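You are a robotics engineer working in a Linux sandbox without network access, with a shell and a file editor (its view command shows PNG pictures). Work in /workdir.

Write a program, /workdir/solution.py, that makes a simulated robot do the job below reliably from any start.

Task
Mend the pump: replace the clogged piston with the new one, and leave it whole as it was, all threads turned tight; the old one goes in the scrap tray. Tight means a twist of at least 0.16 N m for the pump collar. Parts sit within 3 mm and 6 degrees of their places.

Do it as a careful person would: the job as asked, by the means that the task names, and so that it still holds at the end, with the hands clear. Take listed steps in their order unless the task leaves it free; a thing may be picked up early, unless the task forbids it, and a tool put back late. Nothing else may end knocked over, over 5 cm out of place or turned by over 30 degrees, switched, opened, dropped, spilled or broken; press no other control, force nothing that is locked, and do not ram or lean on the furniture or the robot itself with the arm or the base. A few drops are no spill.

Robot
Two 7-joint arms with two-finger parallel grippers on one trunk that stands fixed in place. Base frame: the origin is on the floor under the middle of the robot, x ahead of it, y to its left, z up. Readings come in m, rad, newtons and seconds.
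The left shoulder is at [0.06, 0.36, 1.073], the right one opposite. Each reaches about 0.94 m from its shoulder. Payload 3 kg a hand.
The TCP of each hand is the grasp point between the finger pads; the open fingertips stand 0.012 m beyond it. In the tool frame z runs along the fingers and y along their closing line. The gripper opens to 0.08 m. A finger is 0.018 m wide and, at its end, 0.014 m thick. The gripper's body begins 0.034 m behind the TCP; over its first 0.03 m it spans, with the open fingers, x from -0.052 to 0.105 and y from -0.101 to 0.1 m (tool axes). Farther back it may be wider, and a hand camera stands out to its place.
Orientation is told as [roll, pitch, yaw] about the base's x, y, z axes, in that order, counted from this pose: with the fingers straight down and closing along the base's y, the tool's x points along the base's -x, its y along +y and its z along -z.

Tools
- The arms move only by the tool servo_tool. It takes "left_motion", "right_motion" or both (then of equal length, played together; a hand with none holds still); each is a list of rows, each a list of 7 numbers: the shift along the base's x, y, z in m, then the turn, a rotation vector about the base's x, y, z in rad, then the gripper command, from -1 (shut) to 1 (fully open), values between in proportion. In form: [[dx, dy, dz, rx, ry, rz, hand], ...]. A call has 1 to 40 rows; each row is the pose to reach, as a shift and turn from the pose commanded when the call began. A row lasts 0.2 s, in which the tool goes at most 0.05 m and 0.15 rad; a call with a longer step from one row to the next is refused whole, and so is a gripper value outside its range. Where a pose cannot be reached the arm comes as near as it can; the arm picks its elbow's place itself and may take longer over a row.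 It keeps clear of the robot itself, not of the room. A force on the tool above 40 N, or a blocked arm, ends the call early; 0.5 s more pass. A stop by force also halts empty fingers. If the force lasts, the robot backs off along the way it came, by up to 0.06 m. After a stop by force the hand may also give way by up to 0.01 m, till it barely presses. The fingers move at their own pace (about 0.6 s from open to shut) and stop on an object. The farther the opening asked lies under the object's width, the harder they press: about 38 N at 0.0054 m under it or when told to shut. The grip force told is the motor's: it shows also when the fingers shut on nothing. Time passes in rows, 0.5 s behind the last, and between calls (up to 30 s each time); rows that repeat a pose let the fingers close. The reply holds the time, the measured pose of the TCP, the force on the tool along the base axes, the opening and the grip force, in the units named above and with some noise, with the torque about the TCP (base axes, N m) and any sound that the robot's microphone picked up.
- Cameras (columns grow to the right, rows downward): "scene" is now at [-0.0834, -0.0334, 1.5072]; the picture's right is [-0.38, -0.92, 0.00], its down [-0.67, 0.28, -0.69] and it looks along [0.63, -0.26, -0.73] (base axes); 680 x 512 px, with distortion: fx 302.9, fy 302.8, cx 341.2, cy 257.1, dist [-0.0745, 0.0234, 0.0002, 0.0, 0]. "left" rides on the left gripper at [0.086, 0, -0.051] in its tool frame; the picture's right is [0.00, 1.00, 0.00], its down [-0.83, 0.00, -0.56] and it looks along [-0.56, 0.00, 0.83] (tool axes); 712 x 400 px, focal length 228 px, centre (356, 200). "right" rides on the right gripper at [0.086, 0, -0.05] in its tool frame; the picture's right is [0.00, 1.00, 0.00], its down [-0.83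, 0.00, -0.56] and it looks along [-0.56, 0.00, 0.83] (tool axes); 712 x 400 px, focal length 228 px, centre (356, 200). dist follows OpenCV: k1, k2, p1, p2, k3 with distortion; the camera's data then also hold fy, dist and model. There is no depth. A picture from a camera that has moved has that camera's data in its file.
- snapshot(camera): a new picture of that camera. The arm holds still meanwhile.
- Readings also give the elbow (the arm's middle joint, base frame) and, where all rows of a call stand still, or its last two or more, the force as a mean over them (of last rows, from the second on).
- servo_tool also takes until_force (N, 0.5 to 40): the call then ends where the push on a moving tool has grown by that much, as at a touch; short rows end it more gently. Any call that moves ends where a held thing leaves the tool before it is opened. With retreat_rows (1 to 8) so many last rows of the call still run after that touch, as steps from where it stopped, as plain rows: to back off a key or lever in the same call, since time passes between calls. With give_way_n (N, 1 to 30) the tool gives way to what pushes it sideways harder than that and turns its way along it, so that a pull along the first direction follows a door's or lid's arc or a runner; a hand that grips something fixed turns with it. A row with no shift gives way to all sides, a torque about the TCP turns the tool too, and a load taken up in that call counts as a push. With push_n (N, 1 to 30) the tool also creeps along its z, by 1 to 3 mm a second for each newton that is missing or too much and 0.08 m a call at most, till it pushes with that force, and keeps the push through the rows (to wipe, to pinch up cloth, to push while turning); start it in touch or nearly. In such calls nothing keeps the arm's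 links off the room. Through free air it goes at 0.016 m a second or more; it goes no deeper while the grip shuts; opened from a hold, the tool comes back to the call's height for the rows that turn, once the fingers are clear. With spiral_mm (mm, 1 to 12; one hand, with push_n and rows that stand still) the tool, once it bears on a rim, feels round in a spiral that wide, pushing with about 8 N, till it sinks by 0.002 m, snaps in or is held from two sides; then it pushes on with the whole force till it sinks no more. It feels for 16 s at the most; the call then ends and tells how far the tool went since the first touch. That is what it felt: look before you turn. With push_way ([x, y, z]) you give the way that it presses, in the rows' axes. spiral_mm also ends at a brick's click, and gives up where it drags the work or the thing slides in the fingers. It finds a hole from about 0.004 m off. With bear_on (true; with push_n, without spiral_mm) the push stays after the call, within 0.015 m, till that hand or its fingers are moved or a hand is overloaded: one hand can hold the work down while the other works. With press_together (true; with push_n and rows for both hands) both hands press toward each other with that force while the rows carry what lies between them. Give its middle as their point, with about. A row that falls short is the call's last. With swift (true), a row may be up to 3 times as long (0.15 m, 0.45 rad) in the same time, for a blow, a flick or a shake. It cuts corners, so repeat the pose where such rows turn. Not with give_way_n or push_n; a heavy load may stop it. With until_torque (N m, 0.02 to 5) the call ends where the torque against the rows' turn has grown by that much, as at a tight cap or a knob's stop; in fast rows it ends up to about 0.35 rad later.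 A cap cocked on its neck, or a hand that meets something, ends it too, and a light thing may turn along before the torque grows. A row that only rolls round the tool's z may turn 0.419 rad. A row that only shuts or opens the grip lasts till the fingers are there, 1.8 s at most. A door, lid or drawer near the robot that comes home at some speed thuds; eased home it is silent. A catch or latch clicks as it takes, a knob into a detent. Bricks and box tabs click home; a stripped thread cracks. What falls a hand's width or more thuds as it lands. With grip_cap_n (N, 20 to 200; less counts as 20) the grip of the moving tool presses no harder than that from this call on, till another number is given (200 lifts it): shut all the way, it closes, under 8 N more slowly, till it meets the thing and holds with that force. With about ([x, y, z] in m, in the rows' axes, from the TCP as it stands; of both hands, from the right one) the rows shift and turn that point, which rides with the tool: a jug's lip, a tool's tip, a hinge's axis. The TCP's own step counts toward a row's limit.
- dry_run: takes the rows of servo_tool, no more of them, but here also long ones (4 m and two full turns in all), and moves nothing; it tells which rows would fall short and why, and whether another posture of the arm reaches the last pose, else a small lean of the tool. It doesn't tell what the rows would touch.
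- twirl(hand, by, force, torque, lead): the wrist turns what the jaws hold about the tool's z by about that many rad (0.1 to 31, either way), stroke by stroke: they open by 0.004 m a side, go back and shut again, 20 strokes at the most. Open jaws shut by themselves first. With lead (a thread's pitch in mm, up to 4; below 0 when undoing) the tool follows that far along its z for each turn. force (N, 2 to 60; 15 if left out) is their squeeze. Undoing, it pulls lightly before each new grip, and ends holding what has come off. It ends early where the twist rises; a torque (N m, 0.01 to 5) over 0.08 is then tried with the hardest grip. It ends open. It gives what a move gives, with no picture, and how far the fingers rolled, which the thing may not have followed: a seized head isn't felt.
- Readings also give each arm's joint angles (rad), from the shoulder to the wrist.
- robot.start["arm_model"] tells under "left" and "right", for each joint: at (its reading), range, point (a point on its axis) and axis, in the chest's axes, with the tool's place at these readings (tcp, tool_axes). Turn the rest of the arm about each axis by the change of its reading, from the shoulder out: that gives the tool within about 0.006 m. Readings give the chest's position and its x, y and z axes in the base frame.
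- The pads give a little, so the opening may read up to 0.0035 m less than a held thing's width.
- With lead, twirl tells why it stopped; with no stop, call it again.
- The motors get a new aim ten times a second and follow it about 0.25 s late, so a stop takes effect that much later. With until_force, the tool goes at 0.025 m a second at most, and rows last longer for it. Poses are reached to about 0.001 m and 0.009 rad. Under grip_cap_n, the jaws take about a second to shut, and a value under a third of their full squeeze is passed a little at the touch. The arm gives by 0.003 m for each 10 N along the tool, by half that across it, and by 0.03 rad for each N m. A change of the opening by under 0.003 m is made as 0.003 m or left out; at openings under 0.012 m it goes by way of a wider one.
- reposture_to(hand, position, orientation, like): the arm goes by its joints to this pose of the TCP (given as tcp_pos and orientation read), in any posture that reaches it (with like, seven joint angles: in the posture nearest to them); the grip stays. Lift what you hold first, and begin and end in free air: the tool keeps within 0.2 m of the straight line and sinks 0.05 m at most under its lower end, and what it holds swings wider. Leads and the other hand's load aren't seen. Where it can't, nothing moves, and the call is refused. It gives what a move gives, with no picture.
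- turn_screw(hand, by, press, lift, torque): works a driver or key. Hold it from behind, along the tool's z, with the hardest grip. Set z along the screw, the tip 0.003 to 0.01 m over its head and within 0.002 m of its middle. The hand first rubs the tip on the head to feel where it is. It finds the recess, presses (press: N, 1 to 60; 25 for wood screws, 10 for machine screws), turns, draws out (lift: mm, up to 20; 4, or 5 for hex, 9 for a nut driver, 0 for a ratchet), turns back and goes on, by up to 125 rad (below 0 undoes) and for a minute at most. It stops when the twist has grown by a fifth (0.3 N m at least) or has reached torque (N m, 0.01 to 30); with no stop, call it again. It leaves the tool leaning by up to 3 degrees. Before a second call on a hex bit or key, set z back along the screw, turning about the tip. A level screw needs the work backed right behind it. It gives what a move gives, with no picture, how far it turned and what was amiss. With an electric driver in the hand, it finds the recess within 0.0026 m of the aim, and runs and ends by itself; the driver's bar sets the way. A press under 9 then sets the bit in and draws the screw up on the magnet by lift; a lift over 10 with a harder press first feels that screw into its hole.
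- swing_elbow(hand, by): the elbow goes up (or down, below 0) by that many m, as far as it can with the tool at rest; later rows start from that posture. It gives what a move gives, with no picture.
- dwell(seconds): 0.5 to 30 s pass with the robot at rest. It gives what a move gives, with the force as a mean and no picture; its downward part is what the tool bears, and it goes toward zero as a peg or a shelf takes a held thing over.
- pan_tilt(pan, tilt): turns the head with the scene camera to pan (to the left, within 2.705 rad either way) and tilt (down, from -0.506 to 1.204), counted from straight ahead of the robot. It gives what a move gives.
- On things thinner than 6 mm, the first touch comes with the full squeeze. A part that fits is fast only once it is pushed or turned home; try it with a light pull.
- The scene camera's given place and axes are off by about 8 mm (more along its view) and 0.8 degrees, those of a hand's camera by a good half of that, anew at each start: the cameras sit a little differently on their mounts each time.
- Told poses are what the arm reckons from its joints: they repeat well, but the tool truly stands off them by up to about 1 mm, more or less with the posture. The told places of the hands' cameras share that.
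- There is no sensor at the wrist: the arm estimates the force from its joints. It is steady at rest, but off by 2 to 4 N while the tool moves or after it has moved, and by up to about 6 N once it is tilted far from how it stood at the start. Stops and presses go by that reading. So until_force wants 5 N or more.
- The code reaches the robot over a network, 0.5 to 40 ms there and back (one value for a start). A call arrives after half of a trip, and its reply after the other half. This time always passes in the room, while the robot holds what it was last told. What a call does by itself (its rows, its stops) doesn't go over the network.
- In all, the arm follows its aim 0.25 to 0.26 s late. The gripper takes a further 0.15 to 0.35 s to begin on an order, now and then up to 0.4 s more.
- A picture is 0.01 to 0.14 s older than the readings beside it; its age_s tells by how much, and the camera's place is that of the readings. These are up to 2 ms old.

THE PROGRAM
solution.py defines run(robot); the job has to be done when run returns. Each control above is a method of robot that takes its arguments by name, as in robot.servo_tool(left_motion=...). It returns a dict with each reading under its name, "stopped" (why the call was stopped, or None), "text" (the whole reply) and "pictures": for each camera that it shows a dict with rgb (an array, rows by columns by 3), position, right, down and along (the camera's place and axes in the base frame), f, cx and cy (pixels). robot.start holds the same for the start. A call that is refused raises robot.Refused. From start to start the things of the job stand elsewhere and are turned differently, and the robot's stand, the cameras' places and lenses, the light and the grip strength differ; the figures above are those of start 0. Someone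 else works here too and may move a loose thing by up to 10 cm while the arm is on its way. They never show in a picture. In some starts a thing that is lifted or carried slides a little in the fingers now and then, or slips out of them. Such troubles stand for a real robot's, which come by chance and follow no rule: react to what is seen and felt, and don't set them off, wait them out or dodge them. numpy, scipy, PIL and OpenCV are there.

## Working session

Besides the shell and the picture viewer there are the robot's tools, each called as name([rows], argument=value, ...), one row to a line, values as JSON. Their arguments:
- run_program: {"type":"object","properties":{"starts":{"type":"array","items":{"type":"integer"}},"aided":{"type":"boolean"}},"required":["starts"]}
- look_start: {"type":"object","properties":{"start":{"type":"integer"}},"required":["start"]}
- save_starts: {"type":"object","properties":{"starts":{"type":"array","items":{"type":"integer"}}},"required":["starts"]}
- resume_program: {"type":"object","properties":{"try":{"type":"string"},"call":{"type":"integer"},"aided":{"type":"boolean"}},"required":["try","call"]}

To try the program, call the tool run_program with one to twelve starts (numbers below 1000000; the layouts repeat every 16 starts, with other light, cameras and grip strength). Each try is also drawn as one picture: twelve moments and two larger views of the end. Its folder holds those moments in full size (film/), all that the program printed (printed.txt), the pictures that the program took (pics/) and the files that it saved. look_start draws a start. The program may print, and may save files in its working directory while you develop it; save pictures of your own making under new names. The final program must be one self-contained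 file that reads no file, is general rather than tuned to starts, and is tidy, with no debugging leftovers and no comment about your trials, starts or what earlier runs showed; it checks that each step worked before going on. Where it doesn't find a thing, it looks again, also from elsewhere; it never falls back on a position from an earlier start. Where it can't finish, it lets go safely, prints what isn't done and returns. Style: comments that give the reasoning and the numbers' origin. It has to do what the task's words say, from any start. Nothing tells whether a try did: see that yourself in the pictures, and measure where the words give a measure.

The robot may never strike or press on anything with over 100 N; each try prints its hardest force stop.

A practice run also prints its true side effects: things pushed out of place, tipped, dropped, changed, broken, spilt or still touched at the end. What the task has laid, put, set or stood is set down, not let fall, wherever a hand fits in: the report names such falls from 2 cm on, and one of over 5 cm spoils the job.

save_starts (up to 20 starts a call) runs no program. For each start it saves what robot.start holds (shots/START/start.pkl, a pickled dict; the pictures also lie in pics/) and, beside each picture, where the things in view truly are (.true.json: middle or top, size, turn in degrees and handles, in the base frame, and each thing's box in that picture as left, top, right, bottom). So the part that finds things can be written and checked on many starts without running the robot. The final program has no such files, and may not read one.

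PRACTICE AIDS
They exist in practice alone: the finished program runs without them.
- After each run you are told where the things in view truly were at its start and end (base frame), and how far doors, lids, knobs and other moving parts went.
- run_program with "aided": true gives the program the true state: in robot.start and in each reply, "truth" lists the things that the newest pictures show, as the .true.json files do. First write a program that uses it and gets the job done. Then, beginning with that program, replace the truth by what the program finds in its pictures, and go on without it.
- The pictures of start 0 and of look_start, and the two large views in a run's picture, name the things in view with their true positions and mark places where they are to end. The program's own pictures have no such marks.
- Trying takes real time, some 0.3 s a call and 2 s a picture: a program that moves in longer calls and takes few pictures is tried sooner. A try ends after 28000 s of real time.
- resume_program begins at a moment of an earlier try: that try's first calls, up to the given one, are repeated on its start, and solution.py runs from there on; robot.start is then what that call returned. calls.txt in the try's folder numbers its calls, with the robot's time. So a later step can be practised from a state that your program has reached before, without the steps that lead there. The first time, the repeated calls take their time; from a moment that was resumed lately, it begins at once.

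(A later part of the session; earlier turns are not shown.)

```bash
cd /workdir && cat src/b_vision.py
```

```text
# ----------------------------------------------------------------------------
# Seeing. Things are found by their colours and then measured by laying the
# outline of their model on the edges in the pictures.
# ----------------------------------------------------------------------------
# Middle and spread of each paint as (log red/green, log blue/green, log
# brightness), after the camera's colour cast and gain have been taken out.
COLOURS = {
    "table": ((0.15, 0.19, -0.05), (0.19, 0.10, 0.55)),
    "navy": ((-0.21, 0.24, -0.85), (0.12, 0.12, 0.50)),
    "blue": ((-0.48, 0.52, -0.55), (0.22, 0.22, 0.70)),
    "pink": ((0.62, 0.33, -0.30), (0.30, 0.16, 0.80)),
    "maroon": ((0.42, 0.12, -0.50), (0.24, 0.12, 0.80)),
    "red": ((1.15, 0.00, -0.80), (0.45, 0.16, 0.80)),
    "brass": ((0.22, -0.50, -0.20), (0.14, 0.25, 0.70)),
    "dark": ((0.02, 0.05, -1.20), (0.14, 0.14, 0.55)),
    "white": ((0.02, 0.00, 0.00), (0.08, 0.08, 0.60)),
}
# Brightness and two colour differences: white on lilac differs mainly in the latter.
CONTRAST = np.array([[0.3, 0.5, 0.2], [1.5, -1.5, 0], [0, -1.5, 1.5]], np.float32)


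class View:
    """One picture with its camera. blinds are the robot's own parts in front of it."""

    def __init__(self, picture, grey, mount, skew, blinds):
        rgb, self.f = np.asarray(picture["rgb"], np.uint8), picture["f"]
        self.middle = np.array([picture["cx"], picture["cy"]], float)
        self.size = np.array(rgb.shape[1::-1])
        self.logs = np.log(cv2.GaussianBlur(rgb.astype(np.float32), (0, 0), 0.7) + 8)
        self.sharp = rgb.astype(np.float32) @ CONTRAST.T
        axes = np.array([picture[k] for k in ("right", "down", "along")], float).T
        self.told = pose(picture["position"] + skew, Rotation.from_matrix(axes).as_matrix())
        self.T, self.grey, self.blinds, self.shades = self.told @ mount, grey, blinds, {}

    def own_grey(self):
        """Grey as this camera shows it: the cast of the open fingers, at the picture's brightness."""
        fingers = np.median(self.logs[325:350, np.r_[185:205, 507:527]], (0, 1))
        return fingers - fingers.mean() + np.percentile(self.logs.mean(2), 75)

    @property
    def eye(self):
        return self.T[:3, 3]

    def project(self, points):
        q = apply(inverse(self.T), points)
        return self.middle + self.f * q[..., :2] / np.maximum(q[..., 2:], 1e-4)

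    def rays(self, pixels):
        return np.column_stack([(pixels - self.middle) / self.f, np.ones(len(pixels))]) @ self.T[:3, :3].T

    def inside(self, pixels):
        return ((pixels > 2) & (pixels < self.size - 3)).all(-1)

    def shows(self, points, others=()):
        """Which points are in the picture and hidden neither by the hand nor by others."""
        flat = points.reshape(-1, 3)
        seen = self.inside(self.project(flat))
        for solid in self.blinds + list(others):
            seen &= solid.entry(self.eye, flat - self.eye) > 1
        return seen.reshape(points.shape[:-1])

    def shade(self, colour, slack=1.0):
        """For each pixel, from 0 to 1, how well it matches a paint (with slack, also in shadow)."""
        if (colour, slack) not in self.shades:
            r, g, b = np.moveaxis(self.logs - np.float32(self.grey), -1, 0)
            tone = r - g, b - g, np.maximum((r + g + b) / 3, -1.3)  # darker than the collar is all one
            off = sum(((f - m) / s) ** 2 for f, m, s in zip(tone, *COLOURS[colour]))
            self.shades[colour, slack] = (1 / (1 + (off / slack ** 2) ** 3)).astype(np.float32)
        return self.shades[colour, slack]

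    def read(self, image, points):
        """An image's values at the pixels that points fall on."""
        u, v = np.moveaxis(np.clip(self.project(points) + 0.5, 0, self.size - 1).astype(int), -1, 0)
        return image[v, u]


def outline(view, solids, others):
    """The visible outline of solids: points, pixels, outward normals and paints."""
    points, pixels, normals, owner = [], [], [], []
    for k, solid in enumerate(solids):
        step = 4 * norm(solid.T[:3, 3] - view.eye) / view.f  # a sample every 4 pixels
        P, tangent = solid.edges(view.eye, step)
        uv = view.project(P)
        along = (view.project(P + 0.01 * step * tangent) - uv) * 100
        keep = view.inside(uv) & (norm(along) > 1) & (solid.colour is not None)
        n = along[keep, ::-1] * (1, -1) / norm(along[keep])[:, None]
        n *= np.sign(((uv[keep] - view.project(solid.T[:3, 3])) * n).sum(1))[:, None]
        points.append(P[keep]), pixels.append(uv[keep]), normals.append(n), owner.append(np.full(len(n), k))
    points, pixels, normals, owner = map(np.concatenate, (points, pixels, normals, owner))
    # A line counts where the ray just inside it meets its own solid first and
    # the ray just outside meets another paint.
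    everything = solids + others + view.blinds
    paints = np.array([str(s.colour) for s in everything] + [""])
    rays = view.rays(np.vstack([pixels - normals, pixels + 2 * normals]))
    depth = np.array([s.entry(view.eye, rays) for s in everything] + [np.full(len(rays), 1e9)])
    inner, outer = depth.argmin(0).reshape(2, -1)
    keep = (inner == owner) & (paints[outer] != paints[owner])
    return points[keep], pixels[keep], normals[keep], paints[owner[keep]]


def find_edges(view, pixels, normals, paints, reach):
    """Offset (pixels, outward) and clarity of the best edge across each outline point."""
    steps = np.arange(-reach - 3, reach + 3.1, 0.5)
    grid = (pixels[:, None] + steps[:, None] * normals[:, None]).astype(np.float32)
    side = np.float32(normals[:, None, ::-1] * (1.2, -1.2))

    def profile(image):
        return sum(cv2.remap(image, grid + k * side, None, cv2.INTER_LINEAR) for k in (-1, 0, 1)) / 3

    colours = profile(view.sharp)
    slope = norm(colours[:, 2:] - colours[:, :-2])[:, 3:-3]
    within, beyond = np.zeros((2,) + slope.shape)
    for paint in set(paints):
        these = paints == paint
        within[these] = profile(view.shade(paint, 2.0))[these, :-8]
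        beyond[these] = profile(view.shade(paint))[these, 8:]
    # An edge is a peak of the slope with the right paint within it, and best none beyond.
    clarity = np.minimum(slope / 12, 1) * within * (1 - 0.6 * beyond)
    peak = (slope[:, 1:-1] >= slope[:, :-2]) & (slope[:, 1:-1] > slope[:, 2:])
    offsets = steps[5:-5]
    merit = peak * clarity[:, 1:-1] * np.sqrt(slope[:, 1:-1]) / (1 + (offsets / reach) ** 2)
    i, k = np.arange(len(pixels)), merit.argmax(1)
    a, b, c = slope[i, k], slope[i, k + 1], slope[i, k + 2]
    fine = np.clip((c - a) / np.maximum(2 * (2 * b - a - c), 1e-6), -0.5, 0.5)
    return offsets[k] + 0.5 * fine, clarity[i, k + 1] * peak[i, k]


def fit(free, views, others=(), reaches=(8, 5, 3, 2), mount=None):
    """Move things till their outlines lie on the edges in all views.

    free maps each thing to its freedom. With mount (the camera's freedom on the
    hand) that is solved for too and left in the views.
    """
    things, first, eye = list(free), [t.T for t in free], [v.T for v in views]
    x = np.zeros(6 * len(things) + 6)
    for reach in reaches:
        rows, offsets, weights = [np.zeros((0, len(x)))], [[]], [[]]
        for view in views:
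            for k, thing in enumerate(things):
                rest = [s for t in things if t is not thing for s in t.placed()] + list(others)
                P, uv, n, paints = outline(view, thing.placed(), rest)
                if not len(P):
                    continue
                offset, clarity = find_edges(view, uv, n, paints, reach)
                # m: pixels across the edge for each m that the point moves.
                q = apply(inverse(view.T), P)
                m = np.column_stack([n, -(n * q[:, :2]).sum(1) / q[:, 2]]) * view.f / q[:, 2:]
                J = np.zeros((len(P), len(x)))
                if mount is not None:
                    J[:, -6:] = -np.hstack([m, np.cross(q, m)]) @ mount
                m = m @ view.T[:3, :3].T
                J[:, 6 * k:6 * k + 6] = np.hstack([m, np.cross(P - thing.T[:3, 3], m)]) @ free[thing]
                rows.append(J), offsets.append(offset), weights.append(clarity)
        J, offset, clarity = map(np.concatenate, (rows, offsets, weights))
        step, left = np.zeros(len(x)), offset
        for scale in np.geomspace(reach, max(reach / 4, 0.7), 5):
            w = clarity / (1 + (left / scale) ** 2) ** 2  # stray edges lose their say
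            step = np.linalg.solve((J.T * w) @ J + np.eye(len(x)), (J.T * w) @ offset - x)
            left = offset - J @ step
        x += step
        for k, thing in enumerate(things):
            thing.T = nudged(first[k], *(free[thing] @ x[6 * k:6 * k + 6]).reshape(2, 3))
        if mount is not None:
            for view, T in zip(views, eye):
                view.T = T @ pose(*(mount @ x[-6:]).reshape(2, 3))


def ring(radius, n=8, z=0.0):
    a = np.arange(n) * 2 * np.pi / n
    return np.column_stack([radius * np.cos(a), radius * np.sin(a), np.full(n, z)])


def peaks(places, scores, apart, count):
    """Indices of the best scores whose places are some way apart."""
    scores, found = scores.copy(), []
    while len(found) < count and scores.max() > 0:
        found.append(scores.argmax())
        scores[norm(places - places[found[-1]]) < apart] = 0
    return found


def agreement(views, scores, seen):
    """Mean score over the views that show a place; few views count for less."""
    return (np.array(scores) * seen).sum(0) / (np.sum(seen, 0) + 0.15 * len(views))


def paint_match(views, marks, places, turn, others=()):
    """How well all marks (paint: points) show their paint, for a thing at each of places."""
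    scores = [np.prod([view.read(view.shade(paint), places[:, None] + apply(turn, points)).mean(1)
                       for paint, points in marks.items()], 0) ** (1 / len(marks)) for view in views]
    return agreement(views, scores, [view.shows(places, others) for view in views])


def search_pump(views, places):
    """Rough pose of the holder, at one of places, and its score.

    The leaflet shows drawings of the same pump; only the real one has table all
    round it and stays in one place from view to view.
    """
    marks = {"navy": grid((-0.05, 0.05), (-0.03, 0, 0.03), (0.004,)), "dark": ring(0.021, 6, 0.095),
             "table": np.vstack([grid((-0.075, 0.075), (-0.035, 0.035), (0,)), grid((-0.04, 0.04), (-0.052, 0.052), (0,))])}
    places = places[np.argsort(-paint_match(views, {"dark": marks["dark"]}, places, spin(0 * Z)))[:6000]]
    turns = [spin(a * Z) for a in np.arange(-90, 90, 7.5) * np.pi / 180]
    scores = np.array([paint_match(views, marks, places, turn) for turn in turns])
    k, i = np.unravel_index(scores.argmax(), scores.shape)
    return nudged(turns[k], places[i]), scores.max()


def likeness(thing, views, others):
    """From 0 to 1: the share of its outline that lies on an edge with the right paint within."""
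    marks = []
    for view in views:
        _, uv, n, paints = outline(view, thing.placed(), list(others))
        if len(uv):
            offset, clarity = find_edges(view, uv, n, paints, 3)
            u, v = np.clip(uv + (offset[:, None] - 2.5) * n + 0.5, 0, view.size - 1).astype(int).T
            paint = np.array([view.shade(p, 1.3)[j, i] for p, i, j in zip(paints, u, v)])
            marks += list(paint * np.minimum(clarity / 0.4, 1) * (np.abs(offset) < 1.6))
    return np.sum(marks) / max(len(marks), 25)


def hole_shows(thing, views):
    """How well the collar's hole or the head's socket shows: outlines hardly tell top from bottom.

    Both are dark, but for the hole of an overturned collar, which shows the lit table.
    """
    contrasts = [0]
    for view in views if thing.hole is not None else ():
        points = apply(thing.T, np.vstack([ring(0.002, 4, thing.hole), ring(0.012, 8, thing.hole)]))
        if view.shows(points).all() and (thing.hole > 0 or apply(inverse(thing.T), view.eye)[2] < 0):
            tone = view.read(view.logs, points).mean(1)
            lit = 1 if thing.hole > 0 and thing.T[2, 2] < 0.7 else -1
            contrasts.append(np.clip(lit * (tone[:4].mean() - np.median(tone[4:])), -0.3, 0.6))
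    return np.sum(contrasts) / len(views)


def search(thing, views, places, others):
    """Look for a thing resting at one of places on the table. Sets its pose; returns its likeness."""
    key, skin = thing.solids[0], thing.skin
    middle, size = key.T[:3, 3], key.half[:2].max()
    marks = {}
    for s in thing.solids:
        long = np.eye(3)[s.half.argmax()] * s.half.max()
        points = ring(0.65 * size, 6) if s is key and s.round else np.outer((-0.85, 0, 0.85), long)
        marks[s.colour] = np.vstack([marks.get(s.colour, np.zeros((0, 3))), apply(s.T, points) - middle])
    # First: patches of the right paint and size that stand out from what is round them. A strip of
    # tape does not: it runs on in two opposite directions.
    spots, scores = places + 0.013 * Z, []
    for view in views:
        inner = spots[:, None] + ring(0.7 * key.half[:2].min(), 6)
        tone = np.median(view.read(view.logs, inner), 1, keepdims=True)
        contrast = np.minimum(norm(view.read(view.logs, spots[:, None] + ring(1.1 * size + 0.012, 16)) - tone) / 0.2, 1)
        alone = np.maximum(contrast[:, :8], contrast[:, 8:]).min(1)
        scores.append(view.read(view.shade(key.colour), inner).mean(1) * contrast.mean(1) * alone)
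    scores = agreement(views, scores, [view.shows(spots, others) for view in views])
    # Then at each patch: for each way of lying the likeliest heading, laid on the edges.
    found = [(0, None)]
    for i in peaks(places, scores * (scores > 0.4 * scores.max()), 0.03, 10):
        near = places[i] + grid(*[np.linspace(-1, 1, 9) * max(0.01, 0.35 * size)] * 2, (0,))
        for lean, roll in thing.rests:
            tries = []
            for way in np.arange(0, 2 * np.pi, 0.2):
                turn = spin(way * Z) @ spin(lean * Y) @ spin(roll * Z)
                middles = near + (apply(turn, middle)[2] - apply(turn, skin)[:, 2].min()) * Z
                match = paint_match(views, marks, middles, turn, others)
                # Of the places that match about equally well, the middle one.
                tries.append((match.max(), nudged(turn, middles[match >= 0.97 * match.max()].mean(0)) @ pose(-middle)))
            tries.sort(key=lambda t: -t[0])
            for _, thing.T in tries[:1] if lean in (0, np.pi) else tries[:8:2]:
                fit({thing: thing.leeway(0.006, 0.2)}, views, others, (12, 8, 5, 3))
                if min(s.distance(apply(thing.T, skin)).min() for s in others) < -0.012:
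                    continue  # it cannot lie inside something else
                found.append((likeness(thing, views, others), thing.T))
    score, thing.T = max(found, key=lambda f: f[0])
    return score and which_way_round(thing, views, others)


def which_way_round(thing, views, others):
    """Turn a flat-lying collar or head over, or the spout elsewhere, if that fits better. Returns its likeness."""
    if thing.hole is not None and abs(thing.T[2, 2]) > 0.9:
        found, first, over = [], thing.T, pose(thing.skin[:, 2].max() * Z, np.pi * X)
        for flip, way in product((np.eye(4), over), (0,) if thing.round else np.arange(0, 6.2, 0.3)):
            thing.T = first @ spin(way * Z) @ flip
            fit({thing: thing.leeway(0.003, 0.15)}, views, others, (6, 4, 2))
            found.append((likeness(thing, views, others) + hole_shows(thing, views), thing.T))
        _, thing.T = max(found, key=lambda f: f[0])
        note("way round", thing.name, likeness(thing, views, others), hole_shows(thing, views), thing.T)
    return likeness(thing, views, others)


def tumbled(thing, views, others):
    """Try a part every way round about its middle, as it may lean on something. Returns its likeness."""
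    found, middle, ways = [], thing.middle(), np.arange(0, 6.2, 0.7)
    for way, lean, roll in product(ways, np.arange(0.4, 2.9, 0.47), ways[:1] if thing.round else ways):
        thing.T = pose(middle, way * Z) @ spin(lean * Y) @ spin(roll * Z) @ pose(-thing.skin.mean(0))
        fit({thing: freedom(0.005, 0.2)}, views, others, (12, 8, 5, 3))
        found.append((likeness(thing, views, others) + 0.2 * hole_shows(thing, views), thing.T))
    _, thing.T = max(found, key=lambda f: f[0])
    note("tumbled", thing.name, likeness(thing, views, others), thing.T)
    return likeness(thing, views, others)


def search_leaflet(views, frame):
    """The leaflet that leans beside the pump, as a list of one solid or none.

    Its face is the plane on which all views show the same print, and at whose foot the table ends.
    """
    face = grid(np.linspace(-0.09, 0.09, 37), np.linspace(0.03, 0.2, 35), (0,))
    prints = [cv2.GaussianBlur(view.logs.mean(2), (0, 0), 1.5) for view in views]

    def plane(way, off, lean):
        return frame @ spin(way * Z) @ pose(off * Y, (np.pi / 2 - lean) * X)

    def sameness(guess):
        points = apply(plane(*guess), face)
        rows = np.array([v.read(p, points) for v, p in zip(views, prints) if v.inside(v.project(points)).mean() > 0.8])
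        if len(rows) < 3:
            return 0
        rows -= rows.mean(1, keepdims=True)
        rows /= norm(rows)[:, None] + 1e-9
        return (norm(rows.sum(0)) ** 2 - len(rows)) / (len(rows) * (len(rows) - 1))

    def table_shows(guess, along, up):
        points = apply(plane(*guess), grid(along, up, (0,)))
        return agreement(views, [v.read(v.shade("table"), points) for v in views], [v.shows(points) for v in views])

    def merit(guess):
        before, behind = (table_shows(guess, np.linspace(-0.2, 0.2, 41), side * np.array([0.002, 0.005, 0.01]))
                          for side in (-1, 1))
        return sameness(guess) + (before - behind).mean()

    best = max(grid((0, np.pi), np.arange(0.04, 0.2, 0.008), np.arange(0.2, 0.8, 0.08)), key=sameness)
    for step in (2, 1, 0.5, 0.25):
        best = max(best + step * grid(*[np.arange(-2, 3)] * 3) * (0.02, 0.003, 0.03), key=merit)
    if sameness(best) < 0.35:
        return []
    # It reaches along its foot to where the table shows again.
    along = np.arange(-0.4, 0.401, 0.01)
    table = table_shows(best, along, (0.03,)) > 0.5
    ends = along[table & (along < -0.05)].max(initial=-0.4), along[table & (along > 0.05)].min(initial=0.4)
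    return [block((1000 * ends[0], -20, -200), (1000 * ends[1], 330, 0)).placed(plane(*best))]


def map_table(views, frame, others):
    """Places on the table's plane, and how far each lies inside its painted top (outside: below 0)."""
    step, xs, ys = 0.005, np.arange(-0.5, 0.5, 0.005), np.arange(-0.4, 0.4, 0.005)
    places = apply(frame, grid(xs, ys, (0,)))
    painted = agreement(views, [v.read(v.shade("table"), places) for v in views], [v.shows(places, others) for v in views])
    patches, _ = ndimage.label(ndimage.binary_opening(painted.reshape(len(xs), -1) > 0.3, iterations=2))
    sizes = np.bincount(patches.ravel()) * (np.arange(patches.max() + 1) > 0)
    # The top is convex, so the hull of its large patches also covers stains and what stands on it.
    cells = np.argwhere(sizes[patches] > 0.15 * sizes.max())[:, ::-1].astype(np.int32)
    top = np.pad(cv2.fillConvexPoly(np.zeros(patches.shape, np.uint8), cv2.convexHull(cells), 1), 1) > 0
    inside = ndimage.distance_transform_edt(top) - ndimage.distance_transform_edt(~top)
    return places, step * inside[1:-1, 1:-1].ravel()
```

```bash
cd /workdir && cat src/c_motion.py
```

```text
# ----------------------------------------------------------------------------
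# Moving. The hand comes to things and leaves them straight up and down, so a
# map of heights is enough to keep it clear of them.
# ----------------------------------------------------------------------------
class Mishap(Exception):
    """A step went wrong in a way that a fresh look and another go may mend."""


class Stuck(Exception):
    """The job cannot be finished."""


class Relief:
    """The height of the table and the solids on it, each widened by a margin."""
    CELL, CELLS = 0.003, 600

    def __init__(self, centre, solids, margin):
        self.corner = centre[:2] - self.CELL * self.CELLS / 2
        top = np.full((self.CELLS, self.CELLS), centre[2], np.float32)
        for solid in solids:
            extent = np.abs(solid.T[:2, :3]) @ solid.half
            low, high = self.cells(solid.T[:2, 3] + np.outer((-1, 1), extent))
            i, j = grid(*map(np.arange, low, high + 1)).T
            sky = solid.T[:3, 3] + 100 * Z  # far enough for the rays to be upright
            floor = np.column_stack([self.corner + self.CELL * np.column_stack([i, j]), 0 * i])
            top[i, j] = np.maximum(top[i, j], sky[2] * (1 - solid.entry(sky, floor - sky)))
        across = 2 * round(margin / self.CELL) + 1
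        self.top = cv2.dilate(top, cv2.getStructuringElement(cv2.MORPH_ELLIPSE, (across, across)))

    def cells(self, points):
        return np.clip((points[:, :2] - self.corner) / self.CELL + 0.5, 0, self.CELLS - 1).astype(int)

    def under(self, points):
        return self.top[tuple(self.cells(points).T)]

    def clearance(self, points):
        return (points[:, 2] - self.under(points)).min()


DOWN = spin(np.pi * Y)  # the tool at orientation (0, 0, 0)
CLEAR = 1.06  # a height of the TCP over everything on the table


@lru_cache(None)
def hand_skin(*openings):
    """Points all over the hand, with the fingers at each of openings."""
    fingers = [s.skin(0.007) for opening in openings for s in hand_solids(opening)[:4]]
    *body, wrist = hand_solids(0)[4:]
    return np.vstack(fingers + [s.skin(0.012) for s in body] + [wrist.skin(0.025)])


class Arm:
    """One arm: what it can reach, and moves along paths of tool poses."""
    # From arm_model: the wrist joint lies 0.207 m behind the TCP and 0.088 m off
    # the tool's axis; upper arm and forearm are 0.327 and 0.393 m long.
    WRIST, UPPER, FORE = np.array([-0.088, 0, 0.207]), 0.327, 0.393
    # The last joint's range as the hand's yaw, counted from the arm's own bearing, less 0.15 rad.
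    YAWS = -1.92, 3.5
    # The wrist joint's housing, and the forearm at its flattest.
    FOREARM = np.vstack([rod((0, -110, 0), (0, 110, 0), 50).skin(0.02), rod(0, (-250, 0, 90), 55).skin(0.02)])

    def __init__(self, robot, side):
        self.robot, self.side, self.reading, self.gap = robot, side, robot.start, FULLY_OPEN
        self.shoulder = np.array([0.06, 0.36 if side == "left" else -0.36, 1.073])

    def read(self, name):
        return np.array(self.reading[f"{self.side}_{name}"])

    @property
    def tool(self):
        return pose(self.read("tcp_pos"), Rotation.from_euler("xyz", self.read("orientation")).as_matrix()) @ DOWN

    def bearing(self, place):
        return heading(place - self.shoulder)

    def facing(self, place, yaw, lean=0.0):
        """Tool pose at place, with yaw counted from the arm's bearing and the fingers leant outward."""
        return pose(place, self.bearing(place) * Z) @ spin(-lean * Y) @ spin(yaw * Z) @ DOWN

    def split(self, T):
        """A tool pose as position, lean (a rotation vector) and yaw, unwrapped to the last joint's range."""
        lean, middle = swing(-Z, T[:3, 2]), self.bearing(T[:3, 3]) + np.mean(self.YAWS)
        return np.r_[T[:3, 3], lean, middle + wrap(heading((spin(-lean) @ T @ DOWN)[:, 0]) - middle)]

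    def wrist(self, T):
        """The wrist joint's frame: x away from the shoulder, z up the tool."""
        return pose(T[:3, 3], swing(-Z, T[:3, 2])) @ spin(self.bearing(T[:3, 3]) * Z) @ pose(self.WRIST)

    def strain(self, T, stretch=0.716):
        """How awkward a tool pose is with the elbow up; infinite where the wrist cannot be, or is beyond stretch."""
        wrist = self.wrist(T)
        span = wrist[:3, 3] - self.shoulder
        length = norm(span)
        if length > stretch or norm(span[:2]) < 0.27:  # stretched, or folded against the trunk
            return np.inf
        # The forearm's direction in the wrist's frame; its axis dips 0.21 rad more than the bone.
        bend = np.arccos((length ** 2 + self.FORE ** 2 - self.UPPER ** 2) / (2 * length * self.FORE))
        dip = np.arcsin(-span[2] / length) + bend + 0.21
        ahead, aside, _ = apply(spin(heading(span) * Z) @ spin(dip * Y), X) @ wrist[:3, :3]
        # Past straight, the wrist bends only 0.58 rad more, and hardly sideways.
        if ahead < -0.48 or (ahead < 0.15 and abs(aside) > 0.2):
            return np.inf
        yaw = self.split(T)[6] - self.bearing(T[:3, 3]) - np.arctan2(aside, max(ahead, 0.3))
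        if not self.YAWS[0] < yaw < self.YAWS[1]:
            return np.inf
        return angle(T[:3, 2], -Z) ** 2 + 0.02 * abs(yaw - 0.3) + 10 * max(0, length - 0.67)

    def body(self, T, *openings):
        """Points all over hand, wrist and forearm."""
        forearm = pose(self.wrist(T)[:3, 3], self.bearing(T[:3, 3]) * Z)
        return np.vstack([apply(T, hand_skin(*openings)), apply(forearm, self.FOREARM)])

    def path(self, start, goal, step=0.03):
        """Poses from start to goal; the yaw goes the way round that the last joint allows."""
        a, b = self.split(start), self.split(goal)
        n = int(max(norm((b - a)[:3]) / step, (norm((b - a)[3:6]) + abs(b - a)[6]) / 0.13)) + 1
        return [pose(s[:3], s[3:6]) @ spin(s[6] * Z) @ DOWN for s in np.linspace(a, b, n + 1)]

    def rows(self, start, poses):
        """Rows that lead from start through poses, with the turns unwrapped."""
        rows, turn = [], np.zeros(3)
        for T in poses:
            short = rotvec(T @ inverse(start))
            turn = min(short, short * (1 - 2 * np.pi / max(norm(short), 1e-9)), key=lambda t: norm(t - turn))
            rows.append([*map(float, T[:3, 3] - start[:3, 3]), *map(float, turn), 2 * self.gap / FULLY_OPEN - 1])
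        return rows

    def reaches(self, goal):
        """Whether the robot itself says that it gets from here to goal."""
        start = self.tool
        rows = self.rows(start, self.path(start, goal)[::-3][::-1])
        return "fall short" not in self.robot.dry_run(**{f"{self.side}_motion": rows})["text"]

    def is_empty(self):
        """The fingers have shut on nothing: the thinnest thing that they take is 10 mm wide."""
        return self.read("opening") < 0.004

    def fell_short(self):
        return "out of reach" in self.reading["text"]

    def heed(self, reply):
        """Take in a reply. True if the call ended at the touch or twist asked for."""
        self.reading, stop = reply, reply["stopped"]
        if stop and "asked" not in stop:
            raise Mishap(stop)
        if self.fell_short():
            raise Mishap("the arm falls short")
        return bool(stop)

    def play(self, rows, **options):
        return self.heed(self.robot.servo_tool(**{f"{self.side}_motion": rows}, **options))

    def move(self, *poses, step=0.03, **options):
        """Go through poses, step m a row. True if it stopped on the way, as options asked."""
        path = [self.tool]
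        for T in poses:
            if norm(T[:3, 3] - path[-1][:3, 3]) + 0.1 * norm(rotvec(T @ inverse(path[-1]))) > 0.0004:
                path += self.path(path[-1], T, step)[1:]
        for k in range(0, len(path) - 1, 22):  # less than half a turn in a call
            rows = self.rows(path[k], path[k + 1:k + 23])
            if self.play(rows + rows[-1:], **options):
                return True
        return False

    def shift(self, by=(0, 0, 0), roll=0.0, step=0.03, pace=0.4, **options):
        """Shift and turn about the upright from the pose last commanded, which holds under a load."""
        n = int(max(norm(np.array(by)) / step, abs(roll) / pace)) + 1
        rows = np.linspace(0, np.r_[by, 0, 0, roll], n + 1)[1:].tolist()
        return self.play([row + [2 * self.gap / FULLY_OPEN - 1] for row in rows], **options)

    def regain_posture(self):
        """After falling short, a joint is at its end or the elbow past straight; only a move by the joints undoes that."""
        def go(position, orientation, like):
            self.heed(self.robot.reposture_to(hand=self.side, position=position, orientation=orientation, like=like))

        with suppress(Mishap, self.robot.Refused):  # aim at where it is, so that it can rise into free air
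            go(*(self.read(name).tolist() for name in ("tcp_pos", "orientation", "joint angles")))
            self.shift(max(0, CLEAR - self.tool[2, 3]) * Z)
        go([0.55, -0.2, 1.2], [0, 0, 0.3], [0.3, -0.15, 0, 1.9, 0, 1.4, 0])  # in the middle of all joints' ranges

    def fingers(self, gap):
        """Open or shut the fingers; returns the opening that they come to."""
        if gap != self.gap:
            self.gap = min(gap, FULLY_OPEN)
            self.shift()
        return float(self.read("opening"))
```

```bash
cd /workdir && cat src/d_scene.py
```

```text
# ----------------------------------------------------------------------------
# What is known of the table, and the looking that keeps it up to date. All is
# seen with the right hand's camera, whose place is known best to the hand.
# ----------------------------------------------------------------------------
class Scene:
    # Views from all round a place, as (yaw, lean) of the tool.
    ROUND = (-0.8, 0), (0.4, 0.35), (1.57, 0), (3.0, 0.25)
    # Least likeness: of a thing where it was expected, and of one found by searching.
    THERE, FOUND = 0.45, 0.67

    def __init__(self, robot, arm):
        self.robot, self.arm = robot, arm
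        self.holder, self.tray, self.cup = Thing("holder", HOLDER), Thing("scrap tray", TRAY), Thing("cup", CUP)
        self.head, self.collar = head(), collar()
        self.old, self.new = piston("clogged piston", "pink", "maroon"), piston("new piston", "blue", "white")
        self.loose = [self.tray, self.collar, self.head, self.old, self.new]  # each may hide the later ones
        self.leaflet, self.grey = [], None
        self.mount, self.skew = np.eye(4), np.zeros(3)  # what the camera's told place is off: on the hand, in the room
        self.held = self.grip = None  # the part in the fingers, and the tool's pose in its frame
        self.spout = None  # the head's pose in the whole pump
        self.places = self.room = None  # see map_table

    @property
    def foot(self):
        """The point of the table under the barrel."""
        return self.holder.T[:3, 3]

    def seat(self, part):
        return self.spout if part is self.head else raised(self.holder.T, part.seat)

    def on_pump(self, part):
        if part.T is None:
            return False
        off = part.T[:3, 3] - self.foot
        return norm(off[:2]) < 0.015 and off[2] > 0.04 and part.T[2, 2] > 0.9

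    def on_thread(self):
        """The collar is down on the barrel, not caught on the piston's shoulder 23 mm higher."""
        return self.on_pump(self.collar) and self.collar.T[2, 3] < self.seat(self.collar)[2, 3] + 3 * PITCH + 0.01

    def shut_in(self, thing):
        """A piston under the collar hardly shows, and cannot get out either."""
        return thing in (self.old, self.new) and self.on_pump(thing) and self.on_pump(self.collar)

    def in_tray(self, part):
        return (np.abs(apply(inverse(self.tray.T), part.middle())) < (0.079, 0.054, 0.05)).all()

    def known(self):
        return [t for t in [self.holder, self.cup] + self.loose if t.T is not None]

    def solids(self, *but):
        return self.leaflet + [s for t in self.known() if t is not self.held and t not in but for s in t.placed()]

    def lacks(self, poses):
        """How much higher the tool must be at each pose to clear everything by 12 mm, and its load by SLIDE."""
        relief, opening = Relief(self.foot, self.solids(), 0.012), round(float(self.arm.read("opening")), 2)
        clear = [relief.clearance(self.arm.body(T, opening)) - 0.012 for T in poses]
        if self.held:
            load = apply(inverse(self.grip), self.held.skin)
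            clear = np.minimum(clear, [relief.clearance(apply(T, load)) - SLIDE for T in poses])
        return -np.array(clear)

    def travel(self, goal):
        """Go to goal, over whatever is in the way.

        A load may slip, and from the pump's height it bounces 0.15 m or more. So it goes slowly, rises as late
        and sinks as early as it can, and comes to and leaves the pump along the table, not across it; where
        either side will do, on the robot's, so that what falls stays in reach.
        """
        arm, start = self.arm, self.arm.tool
        path = arm.path(start, goal, 0.015)
        near, far = sorted((apply(inverse(self.holder.T), T[:3, 3]) for T in (start, goal)), key=lambda p: norm(p[:2]))
        if self.held and norm(near[:2]) < 0.04 < abs(far[1]):
            via = path[len(path) // 2].copy()
            side = far[0] if abs(far[0]) > 0.08 else apply(inverse(self.holder.T), arm.shoulder)[0]
            via[:2, 3] = apply(self.holder.T, np.copysign(0.12, side) * X)[:2]
            if arm.strain(via) < np.inf:
                path = arm.path(start, via, 0.015) + arm.path(via, goal, 0.015)[1:]
        own = np.array([T[2, 3] for T in path])
        need = own + np.maximum(self.lacks(path), -np.inf if self.held else 0)
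        need[[0, -1]] = np.maximum(need, own)[[0, -1]]
        # No dips on the way, and no corners cut.
        need = ndimage.maximum_filter1d(need, 3)
        level = np.minimum(np.maximum.accumulate(need), np.maximum.accumulate(need[::-1])[::-1])
        across = [raised(T, by) for T, by in zip(path, level - own)]
        for leg in across[:1], across, [goal]:
            arm.move(*leg, step=0.016 if self.held else 0.03)

    def look(self):
        blinds = [s.placed(self.arm.tool) for s in hand_solids(float(self.arm.read("opening")))[:5]]
        return View(self.robot.snapshot(camera="right")["pictures"]["right"], self.grey, self.mount, self.skew, blinds)

    def look_at(self, place, distance, yaw, lean=0.0):
        """A view with the fingers pointing at place, leant as reach demands and raised over what is in the way."""
        for lean in sorted(np.arange(-0.5, 0.9, 0.05), key=lambda other: abs(other - lean)):
            T = self.arm.facing(place, yaw, lean) @ pose(-distance * Z)
            T = raised(T, max(0, *self.lacks([T])))
            if self.arm.strain(T, 0.70) < np.inf and self.arm.reaches(T):
                self.travel(T)
                break
        return self.look()

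    def survey(self, place):
        """Views from all round, from 0.32 m up: that is over the leaflet."""
        if not self.held:
            self.arm.fingers(FULLY_OPEN)
        return [self.look_at(place, 0.32 / np.cos(lean), yaw, lean) for yaw, lean in self.ROUND]

    def balance(self, views):
        self.grey = np.median([view.own_grey() for view in views], 0)
        for view in views:
            view.grey, view.shades = self.grey, {}

    def find_pump(self):
        """Find the pump from high up, then measure it and the camera's mounting together."""
        arm, views = self.arm, []
        arm.shift(max(0, 1.2 - arm.tool[2, 3]) * Z)
        for stands in ((0.5, -0.45), (0.55, -0.2), (0.48, 0.02)), ((0.55, -0.65), (0.35, -0.3), (0.62, -0.3)):
            for x, y in stands:
                arm.move(arm.facing(np.array([x, y, 1.2]), 0))
                views.append(self.look())
            self.balance(views)
            # Anywhere in the right arm's reach, on a top of a table's usual height.
            places = grid(np.arange(0.35, 0.95, 0.008), np.arange(-0.75, 0.35, 0.008), np.arange(0.70, 0.79, 0.02))
            self.holder.T, score = search_pump(views, places)
            note("overview", score, self.holder.T)
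            if score > 0.3 and self.measure_pump():
                return
        raise Stuck("the pump is not to be seen")

    def measure_pump(self):
        views = self.survey(self.foot)
        self.balance(views)
        near = np.arange(-0.032, 0.033, 0.004)
        rough, _ = search_pump(views, self.foot + grid(near, near, near[::2]))
        stack = [s.placed(pose(part.seat * Z)) for part in (self.old, self.collar, self.head) for s in part.core]
        pump = Thing("pump", HOLDER + stack, T=rough)

        def settle(height):
            for view in views:
                view.T = view.told
            leeway = freedom((0.01, 0.01, height), (0, 0, 0.1))
            fit({pump: leeway}, views, (), (16, 12, 8, 5, 3, 2, 2), freedom(0.006, 0.008))
            self.holder.T, self.mount = pump.T, inverse(views[0].told) @ views[0].T
            for part in self.old, self.collar:
                part.T = self.seat(part)

        settle(0.01)
        note("pump", likeness(pump, views, []), pump.T)
        if likeness(pump, views, []) < self.THERE:
            return False
        self.leaflet = search_leaflet(views, pump.T)
        views += [self.look_at(self.foot + 0.1 * Z, 0.1, yaw, lean) for yaw, lean in ((3.0, 0.25), (1.57, 0), (0, 0.25))]
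        settle(0.01)

        def spout_match(T):
            self.head.T = T
            fit({self.head: freedom(0.0005, (0, 0, 0.15))}, views[4:], self.solids(self.head), (8, 4, 2))
            return likeness(self.head, views, self.solids(self.head)), self.head.T

        tries = [spout_match(pump.T @ pose(self.head.seat * Z, a * Z)) for a in np.arange(0, 2 * np.pi, 0.3)]
        _, self.head.T = max(tries, key=lambda t: t[0])
        # Pictures from above can hardly tell a higher table from a camera that sits lower on the hand.
        pump.T = raised(pump.T, self.feel_head())
        settle(0)
        score, self.spout = spout_match(pose(self.foot + self.head.seat * Z, self.head.T[:3, :3]))
        note("pump", likeness(pump, views, []), pump.T, "head", score, self.spout, "mount", self.mount)
        self.leaflet = search_leaflet(views[:4], pump.T)
        self.places, self.room = map_table(views[:4], pump.T, self.solids())
        if search(self.cup, views[:4], self.free_places(), self.solids()) < self.THERE:
            self.cup.T = None
        self.find_things(views[:4])
        return True

    def feel_head(self):
        """Lay the palm on the head, with the fingers beside the spout. Returns how much higher it is than thought."""
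        arm = self.arm
        tool = min((self.head.T @ pose((HEAD_HEIGHT - PALM) * Z, a * Z) @ DOWN for a in (0, np.pi)), key=arm.strain)
        self.travel(raised(tool, 0.05))
        arm.move(raised(tool, 0.012), step=0.01)
        touched = arm.move(raised(tool, -0.012), step=0.002, until_force=5)
        off = arm.tool[2, 3] - tool[2, 3]
        note("palm", 1000 * off)
        arm.shift(0.05 * Z)
        if not touched or abs(off) > 0.008:
            raise Mishap("the pump's head is not felt where it was seen")
        return off

    def correct(self, skew):
        """Shift all that has been seen, and will be, to where the fingers find it."""
        self.skew, self.spout = skew, nudged(self.spout, skew)
        for thing in self.known():
            thing.T = nudged(thing.T, skew)

    def free_places(self):
        """Where a thing may lie in reach: on the table up to its taped edge, in the tray or on the holder's plate."""
        places = self.places[(self.room > -0.045) & (norm((self.places - self.arm.shoulder)[:, :2]) < 0.95)]
        heights = Relief(self.foot, self.solids(), 0.006).under(places)
        return np.column_stack([places[:, :2], heights])[heights < self.foot[2] + 0.008]

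    def check(self, thing, views):
        """Measure a thing anew near where it should be. If it is not there, its place is forgotten."""
        others, leeway = self.solids(thing), thing.leeway(0.006, 0.2)
        if self.on_pump(thing):  # an upright piston stands flat in the barrel; all else may sit high and aslant
            flat = thing in (self.old, self.new) and upright(thing.T)
            leeway = freedom(0.0005, 0) if flat else freedom((0.001, 0.001, 0.004), (0.06, 0.06, 0.15))
        before = thing.T
        fit({thing: leeway}, views, others, (12, 8, 5, 3, 2))
        note("check", thing.name, likeness(thing, views, others), thing.T, "moved", 1000 * (thing.T - before)[:3, 3])
        if likeness(thing, views, others) < self.THERE:
            thing.T = None
        return thing.T is not None

    def perches(self, thing):
        """Poses in which a thing may be on the pump, the proper one first.

        A collar that falls on can stay on the piston's shoulder; a piston that falls in can wedge at 11 degrees.
        """
        if thing is self.tray or (thing in (self.old, self.new) and self.on_pump(self.collar)):
            return []
        seat = self.seat(thing)
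        if thing in (self.head, self.collar):
            return [raised(seat, high) for high in ((0.005, 0.03) if thing is self.collar else (0,))]
        return [seat] + [seat @ pose(high * Z, turn) for high in (0.005, 0.022) for turn in ring(0.19)]

    def find(self, thing, views):
        """Search views for a thing. Anything but a clear upright find on the table is looked at closely."""
        places, others, found = self.free_places(), self.solids(thing), []
        for k, thing.T in enumerate(self.perches(thing)):
            if self.check(thing, views):
                found.append((likeness(thing, views, others) - 0.05 * (k > 0), thing.T))
        for _ in range(3):
            score, thing.T = max(found + [(search(thing, views, places, others), thing.T)], key=lambda f: f[0])
            note("find", thing.name, score, thing.T)
            if score < 0.3:
                break
            rough, place, on_pump = thing.T, thing.middle(), self.on_pump(thing)
            if score > (0.6 if thing is self.tray else 0.75) and upright(rough) and not on_pump:
                return
            close = [self.look_at(place, 0.1, yaw, 0.2) for yaw in (3.0, 1.4, -0.2)]
            # The tray tints what lies in it, but holds nothing that could be mistaken for it.
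            enough = self.FOUND - 0.1 * (thing is not self.tray and self.tray.T is not None and self.in_tray(thing))
            if self.check(thing, close) and (likeness if on_pump else which_way_round)(thing, close, others) > enough:
                return
            thing.T = rough
            if score > 0.55 and thing is not self.tray and tumbled(thing, close, others) > enough + 0.08:
                return
            places, found = places[norm(places[:, :2] - place[:2]) > 0.03], [] if on_pump else found
        thing.T = None

    def find_things(self, views=None):
        """Bring all loose things up to date; for a lost one, look from further along the table too."""
        for along in 0, -0.2, 0.15, 0:
            views = views or self.survey(apply(self.holder.T, along * X))
            for thing in self.loose:
                if along == 0 and thing.T is not None and thing is not self.held and not self.shut_in(thing):
                    self.check(thing, views)
                if thing.T is None:
                    self.find(thing, views)
            lost, views = [thing.name for thing in self.loose if thing.T is None], None
            if not lost:
                return
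        raise Stuck(f"the {lost[0]} is not to be found")

    def check_held(self):
        """Measure how the held part sits in the fingers. Returns how far it has slid."""
        part, tool, view, others = self.held, self.arm.tool, self.look(), self.solids()
        load = Thing(part.name, part.placed(inverse(self.grip)))
        if self.arm.is_empty():
            raise Mishap(f"the {part.name} has left the fingers")

        def guess(slide, pivot, leeway):
            load.T = nudged(tool, -slide * Z, pivot * tool[:3, 1])
            fit({load: leeway}, [view], others, (20, 12, 8, 6, 4, 3, 2))
            return likeness(load, [view], others), load.T

        # One picture judges distance less well than the part's place was known when it was taken. So
        # it counts as having slid straight down, unless a pivot between the pads fits clearly better.
        slides = np.linspace(0, SLIDE, 4)
        sunk = [guess(slide, 0, freedom((0.0003, 0.0003, 0.004), 0.003)) for slide in slides]
        score, T = max(sunk, key=lambda t: t[0])
        T = raised(tool, min(T[2, 3] - tool[2, 3], 0))
        leeway = freedom((0.004, 0.001, 0.004), (0.02, 0.15, 0.02), tool)
        free = [guess(slide, pivot, leeway) for slide in slides[:3] for pivot in (0, -0.25, 0.25, -0.55, 0.55)]
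        best, off = max(free, key=lambda t: t[0])
        note("held", part.name, score, 1000 * (T - tool)[2, 3], "free", best, 1000 * (inverse(tool) @ off)[:3, 3], np.degrees(rotvec(inverse(tool) @ off)))
        if best > score + 0.15:
            off = inverse(tool) @ off
            score, T = best, tool @ pose(off[:3, 3] * (1, 0, 1), rotvec(off) * Y)
        if score < 0.3:  # in the hand's shadow; the fingers have it, and it is set down by touch in any case
            T = tool
        before, part.T = tool @ inverse(self.grip), T @ inverse(self.grip)
        self.grip = inverse(part.T) @ tool
        return norm(apply(part.T, part.skin) - apply(before, part.skin)).max()
```

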